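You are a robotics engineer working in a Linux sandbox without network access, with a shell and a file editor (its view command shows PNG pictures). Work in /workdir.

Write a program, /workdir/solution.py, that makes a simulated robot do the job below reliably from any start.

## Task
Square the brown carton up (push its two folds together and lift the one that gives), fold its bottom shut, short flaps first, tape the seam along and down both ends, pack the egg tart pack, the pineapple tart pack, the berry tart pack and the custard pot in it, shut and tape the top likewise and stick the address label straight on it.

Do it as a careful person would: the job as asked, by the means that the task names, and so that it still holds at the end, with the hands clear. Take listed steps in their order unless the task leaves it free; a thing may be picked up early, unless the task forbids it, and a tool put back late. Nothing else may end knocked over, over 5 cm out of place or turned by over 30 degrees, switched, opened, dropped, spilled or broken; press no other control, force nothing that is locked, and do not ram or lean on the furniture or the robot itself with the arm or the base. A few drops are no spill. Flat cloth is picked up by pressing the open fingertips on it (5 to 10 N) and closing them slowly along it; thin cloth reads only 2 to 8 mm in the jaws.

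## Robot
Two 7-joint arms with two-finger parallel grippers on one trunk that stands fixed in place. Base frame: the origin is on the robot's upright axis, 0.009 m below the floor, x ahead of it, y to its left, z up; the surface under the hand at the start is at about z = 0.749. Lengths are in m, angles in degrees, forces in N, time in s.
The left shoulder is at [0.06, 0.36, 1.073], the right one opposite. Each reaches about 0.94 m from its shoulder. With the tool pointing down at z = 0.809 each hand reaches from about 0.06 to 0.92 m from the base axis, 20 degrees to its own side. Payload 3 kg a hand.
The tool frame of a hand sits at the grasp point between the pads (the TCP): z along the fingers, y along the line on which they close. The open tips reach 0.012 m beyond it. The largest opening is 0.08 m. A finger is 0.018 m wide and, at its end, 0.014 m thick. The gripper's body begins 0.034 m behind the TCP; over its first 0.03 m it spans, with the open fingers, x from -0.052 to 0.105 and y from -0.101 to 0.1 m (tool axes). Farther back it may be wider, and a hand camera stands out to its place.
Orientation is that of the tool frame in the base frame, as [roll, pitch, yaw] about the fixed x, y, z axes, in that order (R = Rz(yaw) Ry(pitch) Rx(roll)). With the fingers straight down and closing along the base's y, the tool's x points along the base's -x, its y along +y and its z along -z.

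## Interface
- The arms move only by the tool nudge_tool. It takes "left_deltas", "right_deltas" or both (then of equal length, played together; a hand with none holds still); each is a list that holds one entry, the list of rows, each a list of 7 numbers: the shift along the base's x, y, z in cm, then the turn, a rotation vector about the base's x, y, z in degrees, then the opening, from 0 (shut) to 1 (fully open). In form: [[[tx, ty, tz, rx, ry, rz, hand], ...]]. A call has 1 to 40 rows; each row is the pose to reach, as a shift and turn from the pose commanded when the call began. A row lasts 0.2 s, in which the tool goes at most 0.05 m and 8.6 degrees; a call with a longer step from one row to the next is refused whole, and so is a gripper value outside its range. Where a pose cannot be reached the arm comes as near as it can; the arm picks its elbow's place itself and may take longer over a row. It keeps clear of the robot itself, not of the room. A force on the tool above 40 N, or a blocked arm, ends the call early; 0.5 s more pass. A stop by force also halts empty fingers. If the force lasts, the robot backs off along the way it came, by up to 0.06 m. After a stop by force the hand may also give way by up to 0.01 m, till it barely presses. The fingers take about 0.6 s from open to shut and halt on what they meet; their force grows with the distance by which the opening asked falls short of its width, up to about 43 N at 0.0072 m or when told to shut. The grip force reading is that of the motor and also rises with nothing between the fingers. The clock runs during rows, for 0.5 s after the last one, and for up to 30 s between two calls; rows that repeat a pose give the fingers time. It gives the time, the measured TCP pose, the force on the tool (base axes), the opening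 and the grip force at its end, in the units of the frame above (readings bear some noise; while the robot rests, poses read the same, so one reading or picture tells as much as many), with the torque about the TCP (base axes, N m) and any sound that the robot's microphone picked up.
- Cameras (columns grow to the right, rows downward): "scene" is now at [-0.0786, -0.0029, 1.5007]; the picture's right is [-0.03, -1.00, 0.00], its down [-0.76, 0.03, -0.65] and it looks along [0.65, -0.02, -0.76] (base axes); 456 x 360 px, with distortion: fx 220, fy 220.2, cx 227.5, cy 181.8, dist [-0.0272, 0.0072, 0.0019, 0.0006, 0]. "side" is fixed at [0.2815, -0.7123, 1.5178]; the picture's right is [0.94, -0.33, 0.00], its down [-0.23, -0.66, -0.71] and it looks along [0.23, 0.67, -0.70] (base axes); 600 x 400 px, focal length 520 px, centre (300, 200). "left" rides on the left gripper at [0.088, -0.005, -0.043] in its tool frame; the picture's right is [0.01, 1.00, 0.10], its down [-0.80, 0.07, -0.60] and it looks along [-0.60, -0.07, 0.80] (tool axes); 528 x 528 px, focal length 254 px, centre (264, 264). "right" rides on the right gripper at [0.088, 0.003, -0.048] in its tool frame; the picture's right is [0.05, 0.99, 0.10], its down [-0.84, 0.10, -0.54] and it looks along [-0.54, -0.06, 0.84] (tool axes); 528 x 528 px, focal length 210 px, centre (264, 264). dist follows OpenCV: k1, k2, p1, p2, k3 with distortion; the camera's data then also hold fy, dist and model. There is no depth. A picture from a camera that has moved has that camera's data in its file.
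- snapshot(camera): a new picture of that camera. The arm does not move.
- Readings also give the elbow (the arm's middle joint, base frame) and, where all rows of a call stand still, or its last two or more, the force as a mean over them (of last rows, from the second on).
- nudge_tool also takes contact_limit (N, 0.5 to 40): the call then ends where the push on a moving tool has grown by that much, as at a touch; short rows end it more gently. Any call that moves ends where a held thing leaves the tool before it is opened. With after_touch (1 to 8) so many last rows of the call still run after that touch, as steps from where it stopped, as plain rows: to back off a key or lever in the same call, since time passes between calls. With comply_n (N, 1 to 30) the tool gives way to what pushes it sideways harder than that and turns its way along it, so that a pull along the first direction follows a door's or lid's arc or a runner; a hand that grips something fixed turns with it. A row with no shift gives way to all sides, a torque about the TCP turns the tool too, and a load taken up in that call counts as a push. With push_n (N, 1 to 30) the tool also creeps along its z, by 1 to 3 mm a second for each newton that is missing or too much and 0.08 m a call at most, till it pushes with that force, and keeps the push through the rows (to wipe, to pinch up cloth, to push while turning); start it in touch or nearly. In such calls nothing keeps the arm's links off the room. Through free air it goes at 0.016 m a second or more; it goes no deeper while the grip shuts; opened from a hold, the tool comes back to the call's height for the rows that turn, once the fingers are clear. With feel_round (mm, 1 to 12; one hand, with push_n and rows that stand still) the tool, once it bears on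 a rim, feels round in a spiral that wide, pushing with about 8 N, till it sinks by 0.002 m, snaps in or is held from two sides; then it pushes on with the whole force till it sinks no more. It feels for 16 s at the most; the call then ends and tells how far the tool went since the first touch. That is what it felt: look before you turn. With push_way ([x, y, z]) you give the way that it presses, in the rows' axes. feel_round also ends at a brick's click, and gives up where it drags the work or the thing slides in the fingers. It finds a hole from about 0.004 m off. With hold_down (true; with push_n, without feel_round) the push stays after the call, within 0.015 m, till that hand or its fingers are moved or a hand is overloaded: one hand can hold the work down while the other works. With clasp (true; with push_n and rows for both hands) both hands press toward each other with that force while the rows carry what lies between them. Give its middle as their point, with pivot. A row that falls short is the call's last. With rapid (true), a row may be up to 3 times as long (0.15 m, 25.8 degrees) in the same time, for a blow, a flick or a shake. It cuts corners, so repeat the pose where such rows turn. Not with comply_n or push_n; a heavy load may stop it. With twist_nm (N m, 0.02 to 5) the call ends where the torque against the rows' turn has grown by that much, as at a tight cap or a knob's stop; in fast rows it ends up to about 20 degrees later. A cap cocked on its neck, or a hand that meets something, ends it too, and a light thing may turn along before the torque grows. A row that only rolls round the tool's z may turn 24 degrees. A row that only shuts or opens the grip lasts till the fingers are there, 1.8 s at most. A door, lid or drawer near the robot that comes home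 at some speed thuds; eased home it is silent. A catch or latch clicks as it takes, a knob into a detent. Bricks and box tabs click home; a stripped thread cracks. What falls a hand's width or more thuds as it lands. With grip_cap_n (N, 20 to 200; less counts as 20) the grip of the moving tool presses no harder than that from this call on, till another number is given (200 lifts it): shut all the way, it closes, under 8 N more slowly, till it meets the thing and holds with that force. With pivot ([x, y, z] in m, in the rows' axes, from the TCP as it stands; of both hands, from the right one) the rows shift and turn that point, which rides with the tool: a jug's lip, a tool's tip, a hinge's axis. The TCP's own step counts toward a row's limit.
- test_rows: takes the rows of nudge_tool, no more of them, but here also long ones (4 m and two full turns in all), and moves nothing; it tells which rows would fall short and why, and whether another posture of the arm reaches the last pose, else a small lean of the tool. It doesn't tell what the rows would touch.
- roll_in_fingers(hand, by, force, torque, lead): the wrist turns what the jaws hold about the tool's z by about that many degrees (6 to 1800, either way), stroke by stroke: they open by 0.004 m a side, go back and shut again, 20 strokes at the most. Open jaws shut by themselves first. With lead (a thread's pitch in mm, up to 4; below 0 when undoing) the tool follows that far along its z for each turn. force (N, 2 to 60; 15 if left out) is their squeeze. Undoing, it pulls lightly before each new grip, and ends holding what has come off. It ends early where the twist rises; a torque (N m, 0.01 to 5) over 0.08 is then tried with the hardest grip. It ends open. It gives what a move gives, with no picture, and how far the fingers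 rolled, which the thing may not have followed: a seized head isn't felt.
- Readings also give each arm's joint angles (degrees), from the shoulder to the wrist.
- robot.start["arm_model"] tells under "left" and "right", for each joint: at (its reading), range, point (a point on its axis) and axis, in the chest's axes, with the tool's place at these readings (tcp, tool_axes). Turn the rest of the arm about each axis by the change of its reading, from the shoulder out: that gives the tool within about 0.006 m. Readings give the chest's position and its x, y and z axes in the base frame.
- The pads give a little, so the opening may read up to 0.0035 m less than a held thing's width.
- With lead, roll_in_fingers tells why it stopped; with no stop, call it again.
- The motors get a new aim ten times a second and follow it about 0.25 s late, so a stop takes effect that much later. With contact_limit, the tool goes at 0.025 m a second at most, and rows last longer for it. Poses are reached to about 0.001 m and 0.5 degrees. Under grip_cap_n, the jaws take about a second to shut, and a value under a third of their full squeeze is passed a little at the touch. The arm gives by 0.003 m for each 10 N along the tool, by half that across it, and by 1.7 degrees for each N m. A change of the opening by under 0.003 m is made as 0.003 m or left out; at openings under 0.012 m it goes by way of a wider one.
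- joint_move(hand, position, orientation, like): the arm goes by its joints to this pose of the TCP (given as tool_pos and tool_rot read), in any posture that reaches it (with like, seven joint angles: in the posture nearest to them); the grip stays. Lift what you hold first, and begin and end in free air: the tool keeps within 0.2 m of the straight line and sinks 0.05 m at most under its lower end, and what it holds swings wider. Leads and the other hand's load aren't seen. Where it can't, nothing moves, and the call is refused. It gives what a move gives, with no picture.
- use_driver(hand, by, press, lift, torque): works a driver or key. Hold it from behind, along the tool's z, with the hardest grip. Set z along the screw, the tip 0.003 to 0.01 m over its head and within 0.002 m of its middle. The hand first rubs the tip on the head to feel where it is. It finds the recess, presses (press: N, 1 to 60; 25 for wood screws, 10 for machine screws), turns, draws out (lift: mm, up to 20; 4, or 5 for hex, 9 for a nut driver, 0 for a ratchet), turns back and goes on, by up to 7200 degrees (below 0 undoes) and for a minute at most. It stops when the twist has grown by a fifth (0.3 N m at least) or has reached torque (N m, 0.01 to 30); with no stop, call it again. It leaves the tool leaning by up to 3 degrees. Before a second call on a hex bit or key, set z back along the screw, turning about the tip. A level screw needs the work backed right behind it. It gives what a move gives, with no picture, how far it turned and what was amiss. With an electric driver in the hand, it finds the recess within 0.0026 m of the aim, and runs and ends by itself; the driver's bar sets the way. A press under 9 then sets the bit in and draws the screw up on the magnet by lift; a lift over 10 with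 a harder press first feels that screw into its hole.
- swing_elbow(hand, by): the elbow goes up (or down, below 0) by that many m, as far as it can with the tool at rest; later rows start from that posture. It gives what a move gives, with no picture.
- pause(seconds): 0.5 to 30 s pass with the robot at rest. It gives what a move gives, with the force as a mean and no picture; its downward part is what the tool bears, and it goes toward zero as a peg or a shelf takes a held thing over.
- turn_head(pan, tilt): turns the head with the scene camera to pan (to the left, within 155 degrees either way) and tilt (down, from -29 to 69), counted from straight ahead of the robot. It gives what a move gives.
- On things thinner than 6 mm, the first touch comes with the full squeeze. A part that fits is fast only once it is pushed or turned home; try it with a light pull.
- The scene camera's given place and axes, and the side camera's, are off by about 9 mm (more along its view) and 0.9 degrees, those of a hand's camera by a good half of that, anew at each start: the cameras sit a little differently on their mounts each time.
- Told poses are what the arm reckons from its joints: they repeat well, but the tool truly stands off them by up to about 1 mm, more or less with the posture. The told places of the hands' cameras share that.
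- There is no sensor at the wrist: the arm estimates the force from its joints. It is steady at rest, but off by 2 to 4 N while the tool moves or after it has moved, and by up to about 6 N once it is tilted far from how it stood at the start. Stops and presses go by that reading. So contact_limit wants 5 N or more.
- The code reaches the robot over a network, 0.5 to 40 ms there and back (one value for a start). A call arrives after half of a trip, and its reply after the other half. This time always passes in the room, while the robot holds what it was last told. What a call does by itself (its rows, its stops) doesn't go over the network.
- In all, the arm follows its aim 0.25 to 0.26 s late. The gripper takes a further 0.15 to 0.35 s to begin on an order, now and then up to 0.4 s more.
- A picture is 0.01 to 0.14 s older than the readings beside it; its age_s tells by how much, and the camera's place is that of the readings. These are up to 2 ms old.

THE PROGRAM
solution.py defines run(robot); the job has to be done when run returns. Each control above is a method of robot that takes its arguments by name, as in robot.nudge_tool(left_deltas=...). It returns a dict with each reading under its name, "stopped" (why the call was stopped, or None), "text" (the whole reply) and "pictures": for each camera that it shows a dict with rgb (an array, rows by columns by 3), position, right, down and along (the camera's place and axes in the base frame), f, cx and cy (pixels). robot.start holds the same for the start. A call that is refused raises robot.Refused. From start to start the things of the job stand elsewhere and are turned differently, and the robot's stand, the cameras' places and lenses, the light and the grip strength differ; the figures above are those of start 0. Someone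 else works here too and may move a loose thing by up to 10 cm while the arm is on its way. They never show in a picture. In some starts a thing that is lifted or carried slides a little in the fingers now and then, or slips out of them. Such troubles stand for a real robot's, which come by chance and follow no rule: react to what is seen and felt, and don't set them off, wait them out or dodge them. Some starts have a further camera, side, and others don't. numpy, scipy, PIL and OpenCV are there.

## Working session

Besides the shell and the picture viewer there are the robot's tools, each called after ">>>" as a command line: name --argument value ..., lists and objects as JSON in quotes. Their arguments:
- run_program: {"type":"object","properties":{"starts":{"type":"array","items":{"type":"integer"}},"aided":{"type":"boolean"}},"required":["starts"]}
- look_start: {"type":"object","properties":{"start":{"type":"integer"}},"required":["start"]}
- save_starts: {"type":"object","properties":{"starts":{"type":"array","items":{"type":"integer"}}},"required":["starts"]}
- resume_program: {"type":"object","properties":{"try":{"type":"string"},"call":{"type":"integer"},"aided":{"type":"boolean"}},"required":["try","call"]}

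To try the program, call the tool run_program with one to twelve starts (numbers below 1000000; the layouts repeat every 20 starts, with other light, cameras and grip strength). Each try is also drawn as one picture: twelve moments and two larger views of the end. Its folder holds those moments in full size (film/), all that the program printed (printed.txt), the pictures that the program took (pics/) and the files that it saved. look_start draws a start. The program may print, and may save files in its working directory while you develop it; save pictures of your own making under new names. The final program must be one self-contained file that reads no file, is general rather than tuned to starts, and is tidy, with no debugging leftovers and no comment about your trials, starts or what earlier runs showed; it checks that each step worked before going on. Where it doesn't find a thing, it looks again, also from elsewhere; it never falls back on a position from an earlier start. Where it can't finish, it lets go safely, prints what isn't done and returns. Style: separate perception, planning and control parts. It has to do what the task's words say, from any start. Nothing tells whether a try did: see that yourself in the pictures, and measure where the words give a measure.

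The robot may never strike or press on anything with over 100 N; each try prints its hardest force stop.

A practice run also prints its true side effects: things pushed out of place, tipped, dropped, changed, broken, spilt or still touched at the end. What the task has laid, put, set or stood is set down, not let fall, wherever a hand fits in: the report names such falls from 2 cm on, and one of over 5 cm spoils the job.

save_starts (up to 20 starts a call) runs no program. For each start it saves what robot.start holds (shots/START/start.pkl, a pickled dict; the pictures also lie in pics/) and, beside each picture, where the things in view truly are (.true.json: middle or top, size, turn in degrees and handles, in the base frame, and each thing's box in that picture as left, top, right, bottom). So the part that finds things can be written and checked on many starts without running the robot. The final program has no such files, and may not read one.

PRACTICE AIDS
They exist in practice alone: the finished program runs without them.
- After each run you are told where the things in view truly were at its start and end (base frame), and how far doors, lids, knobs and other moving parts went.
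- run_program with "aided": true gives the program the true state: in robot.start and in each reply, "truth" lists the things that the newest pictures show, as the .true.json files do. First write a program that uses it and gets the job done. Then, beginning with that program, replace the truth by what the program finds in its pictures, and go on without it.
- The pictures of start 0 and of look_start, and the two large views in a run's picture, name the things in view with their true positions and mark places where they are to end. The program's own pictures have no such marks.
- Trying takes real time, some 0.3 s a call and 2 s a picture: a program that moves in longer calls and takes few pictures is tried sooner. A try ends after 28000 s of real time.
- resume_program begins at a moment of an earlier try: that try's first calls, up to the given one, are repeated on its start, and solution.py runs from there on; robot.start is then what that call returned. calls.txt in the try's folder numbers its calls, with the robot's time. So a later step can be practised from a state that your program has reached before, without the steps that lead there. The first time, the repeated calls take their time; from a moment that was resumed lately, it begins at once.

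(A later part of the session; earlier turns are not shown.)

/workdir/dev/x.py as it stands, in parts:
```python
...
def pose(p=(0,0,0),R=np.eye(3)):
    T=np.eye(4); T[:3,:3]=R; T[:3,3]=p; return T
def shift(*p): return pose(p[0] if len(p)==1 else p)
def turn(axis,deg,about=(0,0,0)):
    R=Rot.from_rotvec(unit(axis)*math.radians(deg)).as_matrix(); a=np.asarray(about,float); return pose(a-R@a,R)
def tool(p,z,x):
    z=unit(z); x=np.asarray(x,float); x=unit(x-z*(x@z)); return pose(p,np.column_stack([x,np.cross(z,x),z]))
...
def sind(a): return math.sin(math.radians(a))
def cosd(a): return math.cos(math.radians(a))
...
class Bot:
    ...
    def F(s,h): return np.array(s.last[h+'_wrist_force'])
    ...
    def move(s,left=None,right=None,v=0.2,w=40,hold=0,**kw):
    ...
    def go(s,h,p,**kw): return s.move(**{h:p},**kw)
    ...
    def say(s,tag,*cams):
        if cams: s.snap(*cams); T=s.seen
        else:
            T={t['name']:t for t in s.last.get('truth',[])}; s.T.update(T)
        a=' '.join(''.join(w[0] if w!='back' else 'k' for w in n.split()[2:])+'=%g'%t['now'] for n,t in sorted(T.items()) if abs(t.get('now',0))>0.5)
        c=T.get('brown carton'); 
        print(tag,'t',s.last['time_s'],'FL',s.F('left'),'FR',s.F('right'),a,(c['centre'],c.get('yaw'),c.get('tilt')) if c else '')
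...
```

View /workdir/v/a.png

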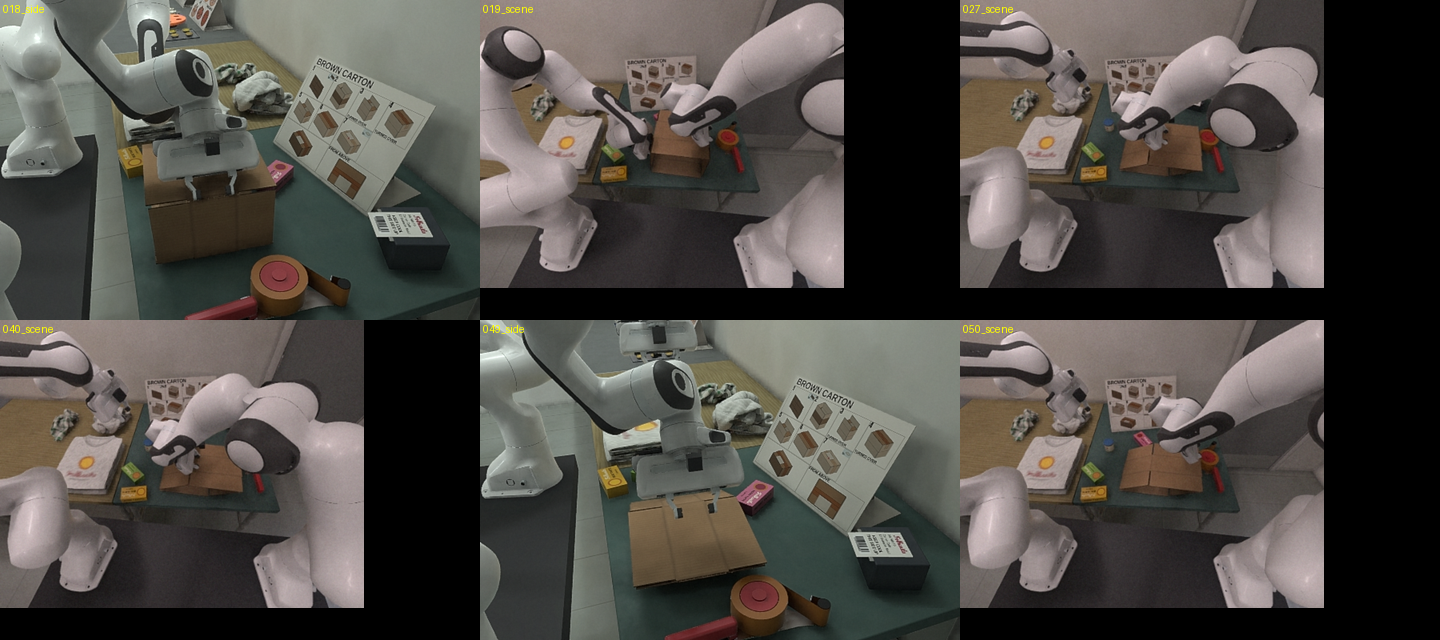

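```bash
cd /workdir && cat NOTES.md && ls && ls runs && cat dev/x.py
```

```text
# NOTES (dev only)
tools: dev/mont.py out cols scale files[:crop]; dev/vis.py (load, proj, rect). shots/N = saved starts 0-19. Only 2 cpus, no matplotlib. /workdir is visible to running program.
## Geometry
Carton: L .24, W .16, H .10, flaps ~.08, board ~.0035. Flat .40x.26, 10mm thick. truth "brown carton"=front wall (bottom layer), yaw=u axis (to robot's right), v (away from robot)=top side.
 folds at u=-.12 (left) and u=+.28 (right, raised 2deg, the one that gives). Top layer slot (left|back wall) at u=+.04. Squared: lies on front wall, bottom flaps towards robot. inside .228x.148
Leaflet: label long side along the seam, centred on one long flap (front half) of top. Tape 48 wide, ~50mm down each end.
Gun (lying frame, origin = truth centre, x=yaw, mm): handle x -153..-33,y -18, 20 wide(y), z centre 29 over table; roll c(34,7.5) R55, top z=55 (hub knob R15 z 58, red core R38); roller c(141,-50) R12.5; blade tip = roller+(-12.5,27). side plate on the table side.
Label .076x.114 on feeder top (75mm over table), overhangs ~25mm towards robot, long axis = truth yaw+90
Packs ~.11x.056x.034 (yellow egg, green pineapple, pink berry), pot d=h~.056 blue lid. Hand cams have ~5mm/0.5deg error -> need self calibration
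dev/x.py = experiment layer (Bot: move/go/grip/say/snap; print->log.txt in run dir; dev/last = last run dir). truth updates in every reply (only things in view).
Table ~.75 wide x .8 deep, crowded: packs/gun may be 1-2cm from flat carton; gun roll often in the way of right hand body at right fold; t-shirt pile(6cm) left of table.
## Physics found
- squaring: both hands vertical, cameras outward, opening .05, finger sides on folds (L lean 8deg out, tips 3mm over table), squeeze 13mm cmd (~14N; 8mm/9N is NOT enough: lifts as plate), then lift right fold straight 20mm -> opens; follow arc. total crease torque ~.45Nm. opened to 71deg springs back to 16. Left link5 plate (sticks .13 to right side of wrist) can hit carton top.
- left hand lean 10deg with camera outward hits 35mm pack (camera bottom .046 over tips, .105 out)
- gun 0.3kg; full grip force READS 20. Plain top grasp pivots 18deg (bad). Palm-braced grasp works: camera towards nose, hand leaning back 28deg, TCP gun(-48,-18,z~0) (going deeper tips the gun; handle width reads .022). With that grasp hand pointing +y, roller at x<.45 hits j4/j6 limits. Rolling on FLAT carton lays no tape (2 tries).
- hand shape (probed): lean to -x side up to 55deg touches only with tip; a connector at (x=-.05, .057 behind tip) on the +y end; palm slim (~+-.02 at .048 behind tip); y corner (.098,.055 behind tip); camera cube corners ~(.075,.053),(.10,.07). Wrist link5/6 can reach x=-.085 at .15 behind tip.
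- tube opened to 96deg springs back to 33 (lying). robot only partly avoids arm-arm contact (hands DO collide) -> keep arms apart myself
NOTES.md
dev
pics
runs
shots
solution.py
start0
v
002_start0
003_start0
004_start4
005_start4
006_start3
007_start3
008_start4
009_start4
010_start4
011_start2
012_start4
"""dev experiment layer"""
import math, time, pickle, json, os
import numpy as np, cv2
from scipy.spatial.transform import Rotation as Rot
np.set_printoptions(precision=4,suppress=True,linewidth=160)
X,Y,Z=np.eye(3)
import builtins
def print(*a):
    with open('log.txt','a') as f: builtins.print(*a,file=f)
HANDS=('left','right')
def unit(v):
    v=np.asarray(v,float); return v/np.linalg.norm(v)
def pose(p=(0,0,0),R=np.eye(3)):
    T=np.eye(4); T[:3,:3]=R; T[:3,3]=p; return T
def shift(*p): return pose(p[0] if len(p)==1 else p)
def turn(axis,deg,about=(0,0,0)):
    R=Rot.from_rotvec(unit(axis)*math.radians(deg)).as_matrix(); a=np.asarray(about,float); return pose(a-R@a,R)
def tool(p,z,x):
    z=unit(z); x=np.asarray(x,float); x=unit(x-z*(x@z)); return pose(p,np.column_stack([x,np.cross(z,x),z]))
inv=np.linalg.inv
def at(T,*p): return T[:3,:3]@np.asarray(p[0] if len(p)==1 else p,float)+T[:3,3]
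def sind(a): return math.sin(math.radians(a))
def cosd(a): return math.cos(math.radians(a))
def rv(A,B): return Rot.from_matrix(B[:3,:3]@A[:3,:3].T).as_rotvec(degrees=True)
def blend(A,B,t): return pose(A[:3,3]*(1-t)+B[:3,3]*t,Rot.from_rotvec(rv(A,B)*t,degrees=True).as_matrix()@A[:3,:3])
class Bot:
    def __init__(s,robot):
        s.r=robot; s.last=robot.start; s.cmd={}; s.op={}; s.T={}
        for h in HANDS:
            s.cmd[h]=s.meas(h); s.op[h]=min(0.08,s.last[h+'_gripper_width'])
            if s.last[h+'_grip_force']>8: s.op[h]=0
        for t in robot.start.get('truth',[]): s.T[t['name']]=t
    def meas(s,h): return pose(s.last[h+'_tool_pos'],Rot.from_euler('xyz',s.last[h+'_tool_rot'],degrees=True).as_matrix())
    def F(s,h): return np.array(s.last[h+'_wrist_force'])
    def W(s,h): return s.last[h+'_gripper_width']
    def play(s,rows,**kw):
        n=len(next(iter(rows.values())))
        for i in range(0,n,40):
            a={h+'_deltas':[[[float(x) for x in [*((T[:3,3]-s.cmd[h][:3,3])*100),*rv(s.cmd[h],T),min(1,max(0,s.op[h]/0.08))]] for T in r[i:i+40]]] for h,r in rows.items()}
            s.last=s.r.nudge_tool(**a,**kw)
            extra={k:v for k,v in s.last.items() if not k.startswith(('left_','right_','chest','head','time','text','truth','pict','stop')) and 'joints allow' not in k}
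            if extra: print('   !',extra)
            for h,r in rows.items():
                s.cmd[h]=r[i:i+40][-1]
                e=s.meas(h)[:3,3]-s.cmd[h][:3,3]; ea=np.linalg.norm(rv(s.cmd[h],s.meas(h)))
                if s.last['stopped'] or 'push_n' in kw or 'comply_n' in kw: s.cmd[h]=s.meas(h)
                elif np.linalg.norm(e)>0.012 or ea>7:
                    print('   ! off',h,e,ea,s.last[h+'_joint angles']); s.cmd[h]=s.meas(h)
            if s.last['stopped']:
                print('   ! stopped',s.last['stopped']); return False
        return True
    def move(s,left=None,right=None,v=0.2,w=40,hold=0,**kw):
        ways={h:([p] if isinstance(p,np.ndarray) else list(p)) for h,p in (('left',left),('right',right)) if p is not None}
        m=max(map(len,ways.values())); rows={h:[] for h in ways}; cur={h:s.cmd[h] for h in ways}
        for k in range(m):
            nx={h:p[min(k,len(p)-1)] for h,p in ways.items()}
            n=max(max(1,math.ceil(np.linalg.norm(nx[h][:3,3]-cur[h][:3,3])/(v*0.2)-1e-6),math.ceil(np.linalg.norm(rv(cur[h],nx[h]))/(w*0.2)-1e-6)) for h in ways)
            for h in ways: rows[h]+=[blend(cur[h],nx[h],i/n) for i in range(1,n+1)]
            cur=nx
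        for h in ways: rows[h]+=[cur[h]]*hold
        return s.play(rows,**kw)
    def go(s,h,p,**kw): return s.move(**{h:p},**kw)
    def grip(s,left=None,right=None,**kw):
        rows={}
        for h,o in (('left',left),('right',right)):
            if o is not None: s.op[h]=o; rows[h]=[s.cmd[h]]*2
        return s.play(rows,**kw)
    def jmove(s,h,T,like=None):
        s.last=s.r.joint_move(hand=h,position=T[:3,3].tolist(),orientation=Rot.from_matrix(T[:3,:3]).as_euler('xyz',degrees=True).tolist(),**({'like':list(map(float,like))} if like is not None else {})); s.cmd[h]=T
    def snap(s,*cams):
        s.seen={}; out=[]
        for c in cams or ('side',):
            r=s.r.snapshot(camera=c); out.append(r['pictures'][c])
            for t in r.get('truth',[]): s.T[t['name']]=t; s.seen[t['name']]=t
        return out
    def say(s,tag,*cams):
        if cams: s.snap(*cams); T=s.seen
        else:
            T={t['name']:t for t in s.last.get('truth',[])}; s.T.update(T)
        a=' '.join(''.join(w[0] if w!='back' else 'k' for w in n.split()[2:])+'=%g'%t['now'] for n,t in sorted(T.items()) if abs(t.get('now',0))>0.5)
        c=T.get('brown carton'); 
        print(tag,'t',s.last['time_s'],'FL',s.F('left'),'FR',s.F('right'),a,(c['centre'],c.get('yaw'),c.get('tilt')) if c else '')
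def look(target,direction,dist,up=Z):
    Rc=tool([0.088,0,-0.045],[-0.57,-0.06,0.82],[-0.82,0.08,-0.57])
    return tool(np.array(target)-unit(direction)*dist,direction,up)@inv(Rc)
```

```bash
cd /workdir && cat runs/012_start4/solution.py && cat runs/012_start4/log.txt | cut -c1-260 && cat dev/mont.py dev/vis.py
```

```text
import sys; sys.path.insert(0,'/workdir/dev')
from x import *
def run(robot):
    b=Bot(robot); c=b.T['brown carton']
    C=pose([*c['centre'][:2],c['foot_top_z'][0]])@turn(Z,c['yaw'])
    def L(u,z,lean): return C@shift(u,0,z)@turn(Y,-lean)@tool([0,0,0],-Z,-X)@shift(0.009,0,-0.012)
    def R(u,z,lean,d=0.007): return C@shift(u,0,z)@turn(Y,lean)@tool([0,0,0],-Z,X)@shift(0.009,0,-0.012+d)
    b.op={'left':0.05,'right':0.05}
    b.move(L(-0.135,0.15,0),R(0.29,0.15,0))
    b.move(L(-0.13,0.003,3),R(0.284,0.010,-3),v=0.1)
    sq=0.016
    b.move(L(-0.120+sq/2,0.003,3),R(0.28-sq/2,0.01,-3),v=0.02,hold=1); b.say('sq')
    b.move(right=R(0.28-sq/2,0.03,-3),v=0.03,hold=1); b.say('dz')
    def poses(a,press=0,slide=None):
        s=sq*np.interp(a,[15,40],[1,0]); sl=0.13*(1-cosd(min(a,80))) if slide is None else slide
        r=0.16-press; t=np.interp(a,[0,90],[0,0.004]); ll=np.interp(a,[40,75],[3,32])
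        return L(-0.12+sl+s/2-t,0.003+0.026*sind(ll-3),ll),R(0.12+sl-s/2+r*cosd(a)+t,0.004+r*sind(a)+t,np.interp(a,[10,90,130],[-3,-45,-48]))
    for a in (15,20,30,45,60,70,80,85,90):
        b.move(*poses(a),v=0.05,hold=1)
        if a>60: b.say(a)
    for pr in (0.003,0.005,0.007,0.009,0.011):
        b.move(*poses(a,pr),v=0.05,hold=1); b.say(pr)
        if b.F('right')[2]>10: break
    b.say(a,'side','scene')
    b.go('left',shift(-0.02*C[:3,0]+0.02*Z)@b.cmd['left'],v=0.05); b.say('left off')
    b.go('left',shift(-0.15*C[:3,0]+0.3*Z)@b.cmd['left']); b.say('left off')
    for top in (130,150):
        for a in range(100,top+1,10):
            b.move(right=poses(a,pr)[1],v=0.05,hold=1); b.say(a)
        b.say(a,'scene')
        for a in range(top-10,89,-10):
            b.move(right=poses(a,pr)[1],v=0.05,hold=1); b.say(('back',a))
    b.go('right',shift(0.03*C[:3,0]+0.03*Z)@b.cmd['right'],v=0.03); b.say('off','side','scene')
    b.last=robot.pause(seconds=10); b.say('later')
sq t 7.0 FL [-0.9 23.8  3.6] FR [  1.9 -22.6   3.8] kw=178 lw=2 rw=2 ([0.449, 0.073, 0.744], -92.0, 0)
dz t 8.6 FL [-1.5 21.3  3.9] FR [  0.  -19.9   1.6] kw=171.3 lw=8.7 rw=8.7 ([0.449, 0.072, 0.744], -92.0, 0)
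70 t 16.2 FL [-1.4  3.2  0.3] FR [ 0.7 -4.7 -0.8] kw=109.9 lw=70.1 rw=70.1 ([0.447, -0.011, 0.751], -92.0, 2)
80 t 17.5 FL [ 0.9  1.5 -0.7] FR [-0.7 -4.  -0.2] kw=99.6 lw=80.4 rw=80.4 ([0.446, -0.031, 0.751], -92.0, 3)
85 t 18.6 FL [-1.3  2.4 -0.6] FR [ 0.6 -4.2 -0.4] kw=94.9 lw=85.1 rw=85.1 ([0.445, -0.031, 0.751], -92.0, 3)
90 t 19.8 FL [-0.9  3.8  0.2] FR [ 0.4 -6.3  3. ] kw=91.5 lw=88.5 rw=88.5 ([0.446, -0.037, 0.744], -92.0, 0)
0.003 t 20.7 FL [-0.8  4.   0.1] FR [-0.9 -6.5 11.8] kw=91.4 lw=88.6 rw=88.6 ([0.446, -0.037, 0.744], -92.0, 0)
90 t 20.7 FL [-0.8  4.   0.1] FR [-0.9 -6.5 11.8] kw=91.4 lw=88.6 rw=88.6 ([0.446, -0.037, 0.744], -92.0, 0)
left off t 21.9 FL [-0.3 -1.1  0.6] FR [ 0.8 -4.2  5.2] kw=99.2 lw=80.8 rw=80.8 ([0.446, -0.014, 0.744], -92.0, 0)
left off t 24.3 FL [ 0.  -1.4  0.9] FR [ 1.4 -2.5  1.5] kw=149.1 rw=30.9 ([0.448, 0.022, 0.744], -92.0, 0)
100 t 25.6 FL [ 0.8 -1.6  1.5] FR [ 1.1 -3.9  1.9] kw=149.1 lw=30.9 rw=30.9 ([0.448, 0.022, 0.744], -92.0, 0)
110 t 26.9 FL [ 0.2 -1.3  2.1] FR [ 1.2 -4.   1.4] kw=149.1 lw=30.9 rw=30.9 ([0.448, 0.022, 0.744], -92.0, 0)
120 t 28.3 FL [ 1.1 -2.7  3.2] FR [ 1.7 -4.5  0. ] kw=149.1 lw=30.9 rw=30.9 ([0.448, 0.022, 0.744], -92.0, 0)
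130 t 29.6 FL [ 0.4 -2.2  2.4] FR [ 1.5 -5.3  0.3] kw=149.1 lw=30.9 rw=30.9 ([0.448, 0.022, 0.744], -92.0, 0)
130 t 29.6 FL [ 0.4 -2.2  2.4] FR [ 1.5 -5.3  0.3] kw=149.1 lw=30.9 rw=30.9 ([0.448, 0.022, 0.744], -92.0, 0)
('back', 120) t 31.0 FL [ 0.4 -2.1  2.5] FR [ 2.3 -2.6 -0.1] kw=149.1 lw=30.9 rw=30.9 ([0.448, 0.022, 0.744], -92.0, 0)
('back', 110) t 32.3 FL [ 0.3 -1.3  1.7] FR [ 1.8 -2.3 -1. ] kw=149.1 lw=30.9 rw=30.9 ([0.448, 0.022, 0.744], -92.0, 0)
('back', 100) t 33.7 FL [ 0.3 -0.8  2.6] FR [ 0.9 -2.6  0.7] kw=149.1 lw=30.9 rw=30.9 ([0.448, 0.022, 0.744], -92.0, 0)
('back', 90) t 35.0 FL [0.2 0.1 2.4] FR [ 1.3 -1.8  1.2] kw=149.1 rw=30.9 ([0.448, 0.022, 0.744], -92.0, 0)
100 t 36.3 FL [-0.2  0.5  2.2] FR [ 1.7 -3.9  0.1] kw=149.1 lw=30.9 rw=30.9 ([0.448, 0.022, 0.744], -92.0, 0)
110 t 37.7 FL [-0.9 -0.7  1.3] FR [ 0.1 -4.6 -1.2] kw=149.1 lw=30.9 rw=30.9 ([0.448, 0.022, 0.744], -92.0, 0)
120 t 39.0 FL [-0.4  0.1  0.2] FR [ 0.5 -4.7  1.1] kw=149.1 lw=30.9 rw=30.9 ([0.448, 0.022, 0.744], -92.0, 0)
130 t 40.4 FL [ 0.8 -1.   2.4] FR [ 1.6 -4.   1. ] kw=149.1 lw=30.9 rw=30.9 ([0.448, 0.022, 0.744], -92.0, 0)
140 t 41.7 FL [ 0.4 -1.3  2.3] FR [ 1.6 -2.9  0.9] kw=149.1 lw=30.9 rw=30.9 ([0.448, 0.022, 0.744], -92.0, 0)
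150 t 43.0 FL [ 0.5 -1.3  2.3] FR [ 1.5 -3.   0.9] kw=152.3 lw=27.7 rw=27.7 ([0.448, 0.023, 0.744], -92.0, 0)
150 t 43.0 FL [ 0.5 -1.3  2.3] FR [ 1.5 -3.   0.9] kw=152.3 lw=27.7 rw=27.7 ([0.448, 0.023, 0.744], -92.0, 0)
('back', 140) t 44.4 FL [ 0.5 -1.3  2.2] FR [ 1.1 -2.4  0.5] kw=152.3 lw=27.7 rw=27.7 ([0.448, 0.023, 0.744], -92.0, 0)
('back', 130) t 45.7 FL [ 0.4 -1.3  2.2] FR [ 0.1 -3.8  0.6] kw=152.3 lw=27.7 rw=27.7 ([0.448, 0.023, 0.744], -92.0, 0)
('back', 120) t 47.1 FL [ 1.1 -0.8  1.4] FR [ 1.3 -1.9  0.1] kw=152.3 lw=27.7 rw=27.7 ([0.448, 0.023, 0.744], -92.0, 0)
('back', 110) t 48.4 FL [-0.3 -0.8  0.3] FR [ 1.1 -2.8  0.3] kw=152.3 lw=27.7 rw=27.7 ([0.448, 0.023, 0.744], -92.0, 0)
('back', 100) t 49.8 FL [ 0.4 -0.5  0.9] FR [ 2.1 -1.   0.3] kw=152.3 lw=27.7 rw=27.7 ([0.448, 0.023, 0.744], -92.0, 0)
('back', 90) t 51.1 FL [0.  0.7 0.7] FR [ 2.8 -3.4  0.1] kw=152.3 lw=27.7 rw=27.7 ([0.448, 0.023, 0.744], -92.0, 0)
off t 53.2 FL [ 0.3 -0.5  1.6] FR [ 1.8 -3.6  1.5] kw=152.3 rw=27.7 ([0.448, 0.023, 0.744], -92.0, 0)
later t 63.8 FL [ 0.4 -0.4  1.6] FR [ 1.8 -3.6  1.4] kw=152.3 rw=27.7 ([0.448, 0.023, 0.744], -92.0, 0)
#!/usr/bin/env python3
"""mont.py out cols scale files... (file[:x0,y0,x1,y1])"""
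import sys
from PIL import Image, ImageDraw
out,cols,sc=sys.argv[1],int(sys.argv[2]),float(sys.argv[3])
ims=[]
for f in sys.argv[4:]:
    c=None
    if ':' in f: f,c=f.split(':'); c=tuple(map(int,c.split(',')))
    im=Image.open(f).convert('RGB')
    if c: im=im.crop(c)
    im=im.resize((int(im.width*sc),int(im.height*sc)),Image.LANCZOS)
    ImageDraw.Draw(im).text((3,3),f.split('/')[-1][:-4],fill=(255,255,0))
    ims.append(im)
w=max(i.width for i in ims);h=max(i.height for i in ims)
W=Image.new('RGB',(w*min(cols,len(ims)),h*((len(ims)+cols-1)//cols)))
for k,i in enumerate(ims): W.paste(i,(w*(k%cols),h*(k//cols)))
W.save(out)
import json, numpy as np, cv2
from PIL import Image
def load(f):
    d=json.load(open(f[:-4]+'.json')); d={k:(np.array(v) if isinstance(v,list) else v) for k,v in d.items()}
    d['rgb']=np.array(Image.open(f).convert('RGB')); return d
def proj(c,P):
    d=np.asarray(P)-c['position']; z=d@c['along']; x=d@c['right']/z; y=d@c['down']/z
    if 'dist' in c:
        k1,k2,p1,p2,k3=c['dist']; r=x*x+y*y; s=1+k1*r+k2*r*r+k3*r**3
        x,y=x*s+2*p1*x*y+p2*(r+2*x*x),y*s+p1*(r+2*y*y)+2*p2*x*y
    u=np.stack([c['cx']+c['f']*x,c['cy']+c.get('fy',c['f'])*y],-1)
    u[z<=0.005]=-1e4
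    return u
def rect(c,o,ex,ey,xr,yr,res,grid=0.01):
    xs=np.arange(xr[0],xr[1],res); ys=np.arange(yr[1],yr[0],-res)
    P=np.array(o)+xs[None,:,None]*np.array(ex)+ys[:,None,None]*np.array(ey)
    u=proj(c,P).astype(np.float32)-0.5
    im=cv2.remap(c['rgb'],u[...,0],u[...,1],cv2.INTER_CUBIC)
    if grid:
        for x in np.arange(np.ceil(xr[0]/grid),xr[1]/grid):
            for y in np.arange(np.ceil(yr[0]/grid),yr[1]/grid):
                p=(int(round((x*grid-xr[0])/res)),int(round((yr[1]-y*grid)/res)))
                big=x%5==0 and y%5==0
                cv2.circle(im,p,2 if big else 1,(0,255,255),-1)
                if big: cv2.putText(im,'%d,%d'%(round(x*grid*1000),round(y*grid*1000)),(p[0]+3,p[1]-3),0,0.35,(255,255,0))
    return im
```

```bash
cd /workdir && ls runs/012_start4/pics | head -30; python3 dev/mont.py v/a.png 2 1.5 shots/4/pics/000_scene.png shots/4/pics/000_side.png $(ls runs/012_start4/pics/*side.png | sed -n 2p) $(ls runs/012_start4/pics/*scene.png | sed -n 2p); ls v
```

```text
000_left.json
000_left.png
000_right.json
000_right.png
000_scene.json
000_scene.png
000_side.json
000_side.png
018_side.json
018_side.png
019_scene.json
019_scene.png
027_scene.json
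027_scene.png
040_scene.json
040_scene.png
049_side.json
049_side.png
050_scene.json
050_scene.png
a.png
b.png
```

View /workdir/v/a.png

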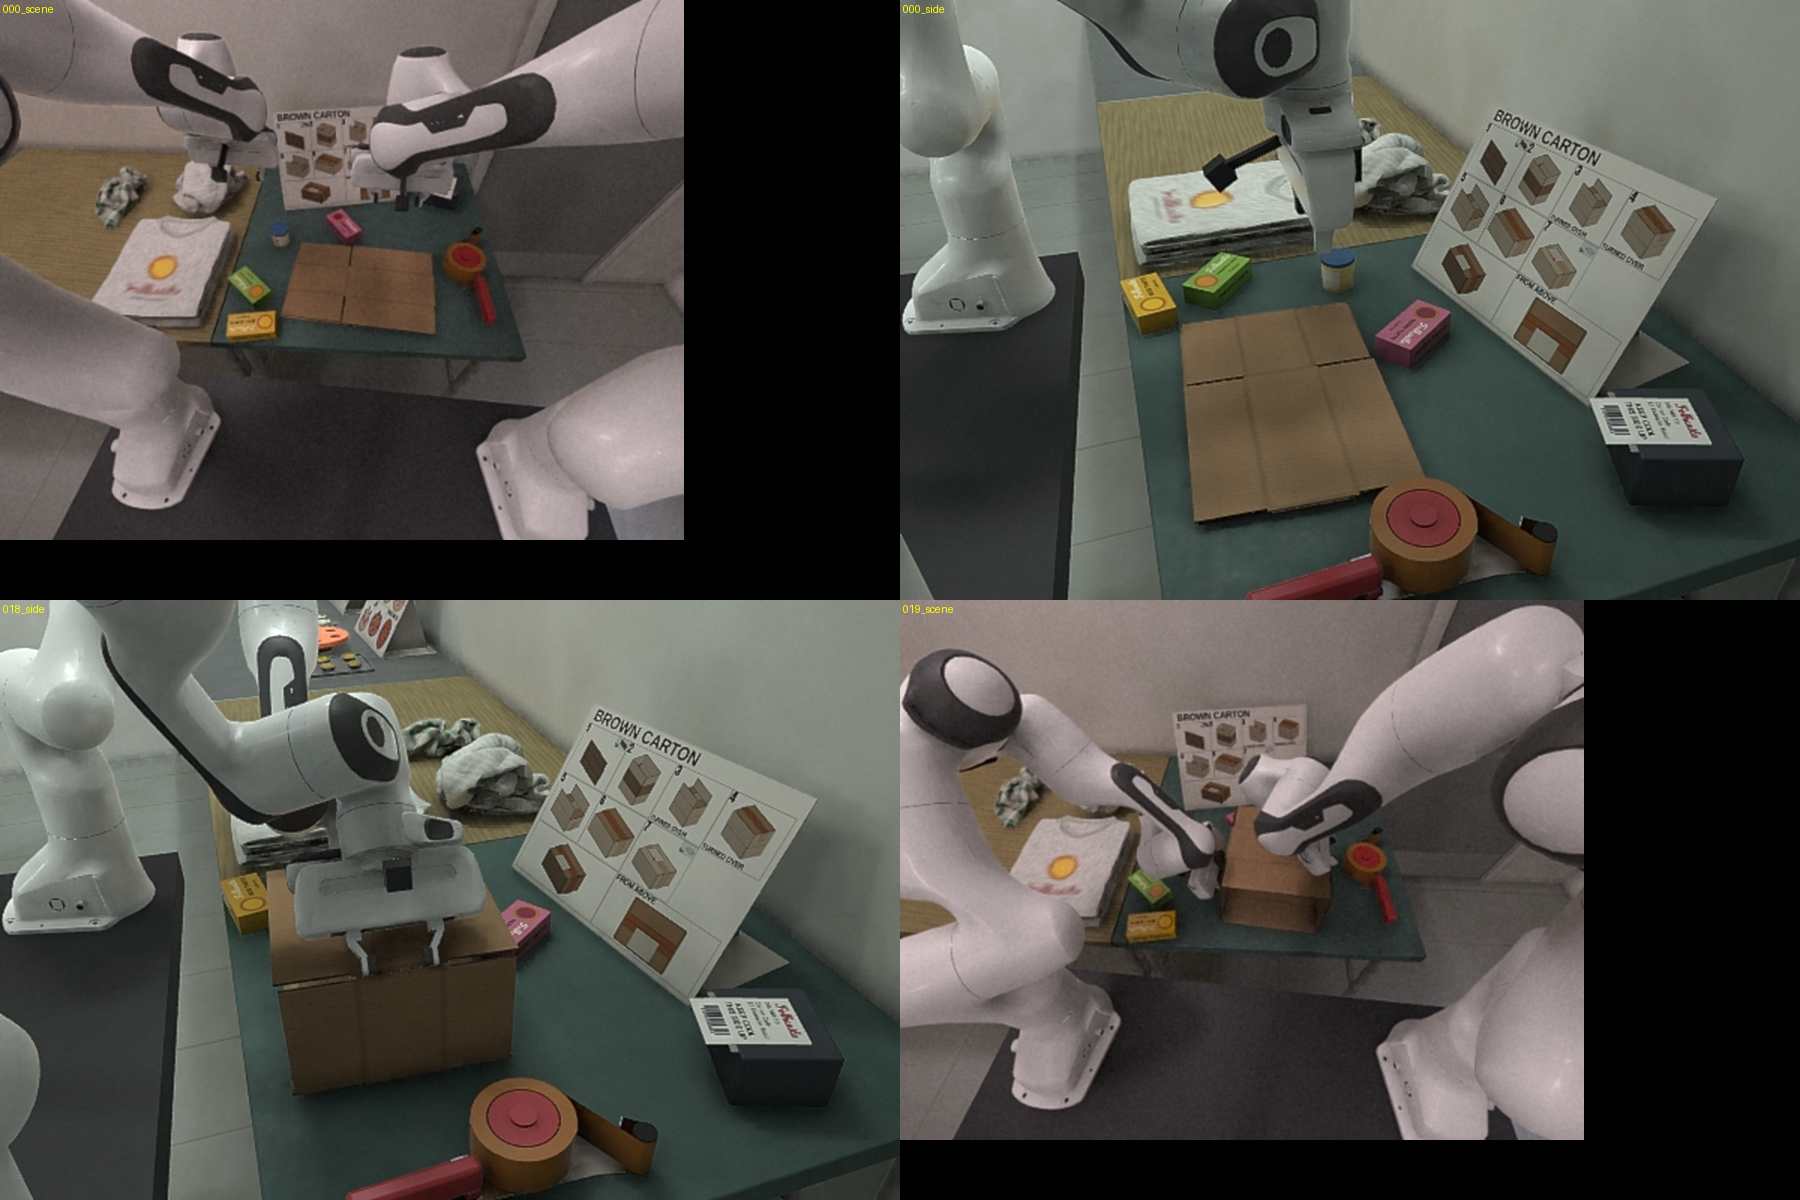

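```bash
cd /workdir && cat > solution.py <<'E'
import sys; sys.path.insert(0,'/workdir/dev')
from x import *
def run(robot):
    b=Bot(robot); c=b.T['brown carton']
    C=pose([*c['centre'][:2],c['foot_top_z'][0]])@turn(Z,c['yaw'])
    def L(u,z,lean): return C@shift(u,0,z)@turn(Y,-lean)@tool([0,0,0],-Z,-X)@shift(0.009,0,-0.012)
    def R(u,z,lean,d=0.007): return C@shift(u,0,z)@turn(Y,lean)@tool([0,0,0],-Z,X)@shift(0.009,0,-0.012+d)
    b.op={'left':0.05,'right':0.05}
    b.move(L(-0.135,0.15,0),R(0.29,0.15,0))
    b.move(L(-0.13,0.003,3),R(0.284,0.010,-3),v=0.1)
    sq=0.016
    b.move(L(-0.120+sq/2,0.003,3),R(0.28-sq/2,0.01,-3),v=0.02,hold=1); b.say('sq')
    b.move(right=R(0.28-sq/2,0.03,-3),v=0.03,hold=1); b.say('dz')
    def poses(a,press=0,slide=None):
        s=sq*np.interp(a,[15,40],[1,0]); sl=0.13*(1-cosd(min(a,80))) if slide is None else slide
        r=0.16-press; t=np.interp(a,[0,90],[0,0.004]); ll=np.interp(a,[40,75,100],[3,32,46])
        return L(-0.12+sl+s/2-t,0.003+np.interp(ll,[3,32,46],[0,.013,.028]),ll),R(0.12+sl-s/2+r*cosd(a)+t,0.004+r*sind(a)+t,np.interp(a,[10,90,130],[-3,-45,-45]))
    P=[poses(a) for a in (15,20,30,45,60,70,80,85,90)]
    b.move([p[0] for p in P],[p[1] for p in P],v=0.05,hold=1); b.say(90)
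    for a,pr in ((95,0.002),(100,0.003),(103,0.004),(103,0.005),(103,0.006),(103,0.007)):
        b.move(*poses(a,pr),v=0.05,hold=1); b.say((a,pr))
        if a>102 and b.F('right')[2]>17: break
    b.say(a,'scene')
    b.go('left',shift(-0.02*C[:3,0]+0.0*Z)@b.cmd['left'],v=0.05); b.say('left off')
    b.go('left',shift(-0.17*C[:3,0]+0.22*Z)@b.cmd['left']); b.say('left off')
    for a in (110,120,130,140):
        b.move(right=poses(a,pr*(140-a)/37)[1],v=0.05,hold=1); b.say(a)
    b.say(a,'scene')
    for a in range(130,79,-10):
        b.move(right=poses(a,-0.002)[1],v=0.05,hold=1); b.say(('back',a))
    b.go('right',shift(0.03*C[:3,0]+0.03*Z)@b.cmd['right'],v=0.03); b.say('off','side','scene')
    b.last=robot.pause(seconds=10); b.say('later')
E
```

```text
(no output)
```

>>> run_program --starts '[4]' --aided true

```text
start 4: the program ran to its end; ended at 46 s after 26 calls; force stops 0; side effects: none; picture: runs/013_start4/film.png
truly, at the start (base frame, m): brown carton middle [0.45, 0.073, 0.744], turned -92.0 degrees; egg tart pack middle [0.281, 0.254, 0.759], turned 102.0 degrees; brown carton inside top [0.405, 0.074, 0.825], turned -92.0 degrees; pineapple tart pack middle [0.394, 0.292, 0.759], turned 51.0 degrees; berry tart pack middle [0.653, 0.063, 0.759], turned -141.0 degrees; custard pot middle [0.586, 0.25, 0.77], turned -138.0 degrees; address label middle [0.822, -0.248, 0.817], turned -107.0 degrees; brown carton back wall middle [0.445, -0.087, 0.753], turned to 178.0 degrees (shut 90.0, open 0.0); brown carton back top flap middle [0.536, -0.09, 0.753], turned to 0.0 degrees (shut 90.0, open 0.0); brown carton right wall middle [0.443, -0.127, 0.746], turned to 2.0 degrees (shut 90.0, open 0.0); brown carton back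 bottom flap middle [0.353, -0.084, 0.753], turned to 0.0 degrees (shut 90.0, open 0.0); brown carton right bottom flap middle [0.356, -0.124, 0.746], turned to -0.0 degrees (shut 90.0, open 0.0); brown carton front top flap middle [0.541, 0.07, 0.744], turned to 0.0 degrees (shut 90.0, open 0.0); brown carton left top flap middle [0.539, 0.11, 0.75], turned to 0.0 degrees (shut 90.0, open 0.0); brown carton left wall middle [0.451, 0.113, 0.75], turned to 2.0 degrees (shut 90.0, open 0.0); folded white t-shirt middle [0.446, 0.533, 0.791], turned -87.0 degrees
truly, at the end (base frame, m): brown carton middle [0.447, -0.021, 0.744], turned -92.0 degrees; egg tart pack middle [0.281, 0.254, 0.759], turned 102.0 degrees; pineapple tart pack middle [0.394, 0.292, 0.759], turned 51.0 degrees; berry tart pack middle [0.653, 0.063, 0.759], turned -141.0 degrees; custard pot middle [0.586, 0.25, 0.77], turned -138.0 degrees; address label middle [0.822, -0.248, 0.817], turned -107.0 degrees; brown carton right wall middle [0.442, -0.161, 0.823], turned to 77.0 degrees (shut 90.0, open 0.0); brown carton right bottom flap middle [0.355, -0.158, 0.823], turned to -0.0 degrees (shut 90.0, open 0.0); brown carton right top flap middle [0.53, -0.164, 0.823], turned to -0.0 degrees (shut 90.0, open 0.0); brown carton back wall middle [0.446, -0.057, 0.903], turned to 103.0 degrees (shut 90.0, open 0.0); brown carton back bottom flap middle [0.354, -0.054, 0.903], turned to 0.0 degrees (shut 90.0, open 0.0); brown carton back top flap middle [0.537, -0.06, 0.903], turned to 0.0 degrees (shut 90.0, open 0.0); red tape gun middle [0.501, -0.306, 0.771], turned 5.0 degrees; brown carton left wall middle [0.45, 0.082, 0.824], turned to 77.0 degrees (shut 90.0, open 0.0); brown carton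 left top flap middle [0.538, 0.079, 0.824], turned to -0.0 degrees (shut 90.0, open 0.0); brown carton left bottom flap middle [0.363, 0.085, 0.824], turned to -0.0 degrees (shut 90.0, open 0.0)
truly, parts that move: brown carton back wall turns from 90 (shut) to 0 (open) degrees: 178 at the start, 45 to 178 on the way, 103 at the end; brown carton back top flap turns from 90 (shut) to 0 (open) degrees: 0 at the start, 0 to 0 on the way, 0 at the end; brown carton right wall turns from 90 (shut) to 0 (open) degrees: 2 at the start, 2 to 135 on the way, 77 at the end; brown carton back bottom flap turns from 90 (shut) to 0 (open) degrees: 0 at the start, 0 to 0 on the way, 0 at the end; brown carton right bottom flap turns from 90 (shut) to 0 (open) degrees: -0 at the start, -0 to -0 on the way, -0 at the end; brown carton front top flap turns from 90 (shut) to 0 (open) degrees: 0 at the start, 0 to 0.1 on the way, 0 at the end; brown carton left top flap turns from 90 (shut) to 0 (open) degrees: 0 at the start, 0 to 0 on the way, -0 at the end; brown carton left wall turns from 90 (shut) to 0 (open) degrees: 2 at the start, 2 to 135 on the way, 77 at the end
```

```bash
cd /workdir && cat $(dev/last)/log.txt | cut -c1-200
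```

```text
sq t 7.0 FL [-0.9 23.8  3.6] FR [  1.9 -22.6   3.8] kw=178 lw=2 rw=2 ([0.449, 0.073, 0.744], -92.0, 0)
dz t 8.6 FL [-1.5 21.3  3.9] FR [  0.  -19.9   1.6] kw=171.3 lw=8.7 rw=8.7 ([0.449, 0.072, 0.744], -92.0, 0)
90 t 13.9 FL [-0.8 -2.   1.1] FR [ 0.2 -4.2  2.2] kw=88.1 lw=91.9 rw=91.9 ([0.446, -0.03, 0.755], -92.0, 6)
(95, 0.002) t 15.0 FL [-1.  -1.1 -1.7] FR [ 1.6 -3.8  9.3] kw=82.3 lw=97.7 rw=97.7 ([0.446, -0.031, 0.756], -92.0, 6)
(100, 0.003) t 16.2 FL [ 0.   0.3 -0.9] FR [ 0.  -3.2 13.2] kw=75.9 lw=104.1 rw=104.1 ([0.446, -0.031, 0.758], -92.0, 7)
(103, 0.004) t 17.1 FL [-1.   5.3  4.3] FR [-2.3 -5.6 18.7] kw=72.8 lw=107.2 rw=107.2 ([0.447, -0.031, 0.759], -92.0, 7)
103 t 17.1 FL [-1.   5.3  4.3] FR [-2.3 -5.6 18.7] kw=72.8 lw=107.2 rw=107.2 ([0.447, -0.031, 0.759], -92.0, 7)
left off t 18.1 FL [-0.3 -3.8  6.2] FR [-0.5 -1.9 15.2] kw=79.8 lw=100.2 rw=100.2 ([0.447, -0.03, 0.744], -92.0, 0)
left off t 20.0 FL [-0.9 -1.9  0.7] FR [ 0.6 -2.6  0.7] kw=80.2 lw=99.8 rw=99.8 ([0.447, -0.026, 0.744], -92.0, 0)
110 t 21.2 FL [-0.1 -1.3  0.9] FR [ 0.3 -3.6  2.7] kw=74.5 lw=105.5 rw=105.5 ([0.447, -0.022, 0.744], -92.0, 0)
120 t 22.5 FL [ 1.1 -1.7  1.2] FR [ 2.5 -3.5  3.5] kw=64.3 lw=115.7 rw=115.7 ([0.447, -0.022, 0.744], -92.0, 0)
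130 t 23.8 FL [ 1.2 -1.6  1.3] FR [ 2.3 -2.7  4. ] kw=54.2 lw=125.8 rw=125.8 ([0.447, -0.022, 0.744], -92.0, 0)
140 t 25.2 FL [-0.3 -2.1  1.4] FR [ 0.8 -6.3 11.8] kw=45 lw=135 rw=135 ([0.447, -0.022, 0.744], -92.0, 0)
140 t 25.2 FL [-0.3 -2.1  1.4] FR [ 0.8 -6.3 11.8] kw=45 lw=135 rw=135 ([0.447, -0.022, 0.744], -92.0, 0)
('back', 130) t 26.6 FL [-0.4 -2.1  1.4] FR [ 1.5 -2.7  1.3] kw=54.4 lw=125.6 rw=125.6 ([0.447, -0.022, 0.744], -92.0, 0)
('back', 120) t 27.9 FL [-1.7 -2.3  1.8] FR [ 2.  -3.4  0.6] kw=64.7 lw=115.3 rw=115.3 ([0.447, -0.022, 0.744], -92.0, 0)
('back', 110) t 29.2 FL [-1.3 -2.4  1.3] FR [ 2.  -3.   0.6] kw=75.5 lw=104.5 rw=104.5 ([0.447, -0.022, 0.744], -92.0, 0)
('back', 100) t 30.6 FL [-1.8 -2.2  1.4] FR [ 2.1 -3.4  0.7] kw=86.3 rw=93.7 ([0.447, -0.021, 0.744], -92.0, 0)
('back', 90) t 31.9 FL [-1.9 -2.6  1.4] FR [ 1.3 -3.1  0.2] kw=97.9 rw=82.1 ([0.447, -0.021, 0.744], -92.0, 0)
('back', 80) t 33.2 FL [-0.2 -3.2  2.9] FR [ 1.7 -3.7  0.3] kw=102.9 rw=77.1 ([0.447, -0.021, 0.744], -92.0, 0)
off t 35.4 FL [-0.3 -2.1  3. ] FR [ 0.3 -2.9  0. ] kw=103 lw=77 rw=77 ([0.447, -0.021, 0.744], -92.0, 0)
later t 46.0 FL [-0.4 -2.3  3. ] FR [ 0.3 -3.   0.1] kw=103 lw=77 rw=77 ([0.447, -0.021, 0.744], -92.0, 0)
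```

```bash
cd /workdir && cat runs/013_start4/calls.txt | cut -c1-100 | sed -n 1,20p
cat > solution.py <<'E'
import sys; sys.path.insert(0,'/workdir/dev')
from x import *
def run(robot):
    b=Bot(robot)
    C=pose([0.45,0.073,0.7422])@turn(Z,-92)
    def R(u,z,lean,d=0.007): return C@shift(u,0,z)@turn(Y,lean)@tool([0,0,0],-Z,X)@shift(0.009,0,-0.012+d)
    def P(a,press=0): return R(0.12+0.13*(1-cosd(80))+(0.16-press)*cosd(a)+0.004,0.008+(0.16-press)*sind(a),-45)
    b.say('start')
    def rel():
        b.go('right',[P(a,-0.002) for a in range(130,69,-10)],v=0.05,hold=2); b.say('rel','side')
    def over():
        b.go('right',[P(a,0.001) for a in (80,90,100,110,120,130,139)],v=0.08,hold=2); b.say('over','side')
    robot.pause(seconds=30); rel()
    for i in range(3):
        over(); rel()
    over(); b.go('right',P(143),v=0.02); b.say('hard','side'); rel()
E
```

```text
1 3.1 s nudge_tool
2 5.3 s nudge_tool
3 7.0 s nudge_tool
4 8.6 s nudge_tool
5 13.9 s nudge_tool
6 15.0 s nudge_tool
7 16.2 s nudge_tool
8 17.1 s nudge_tool
9 17.1 s snapshot
10 18.1 s nudge_tool
11 20.0 s nudge_tool
12 21.2 s nudge_tool
13 22.5 s nudge_tool
14 23.8 s nudge_tool
15 25.2 s nudge_tool
16 25.2 s snapshot
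17 26.6 s nudge_tool
18 27.9 s nudge_tool
19 29.2 s nudge_tool
20 30.6 s nudge_tool
```

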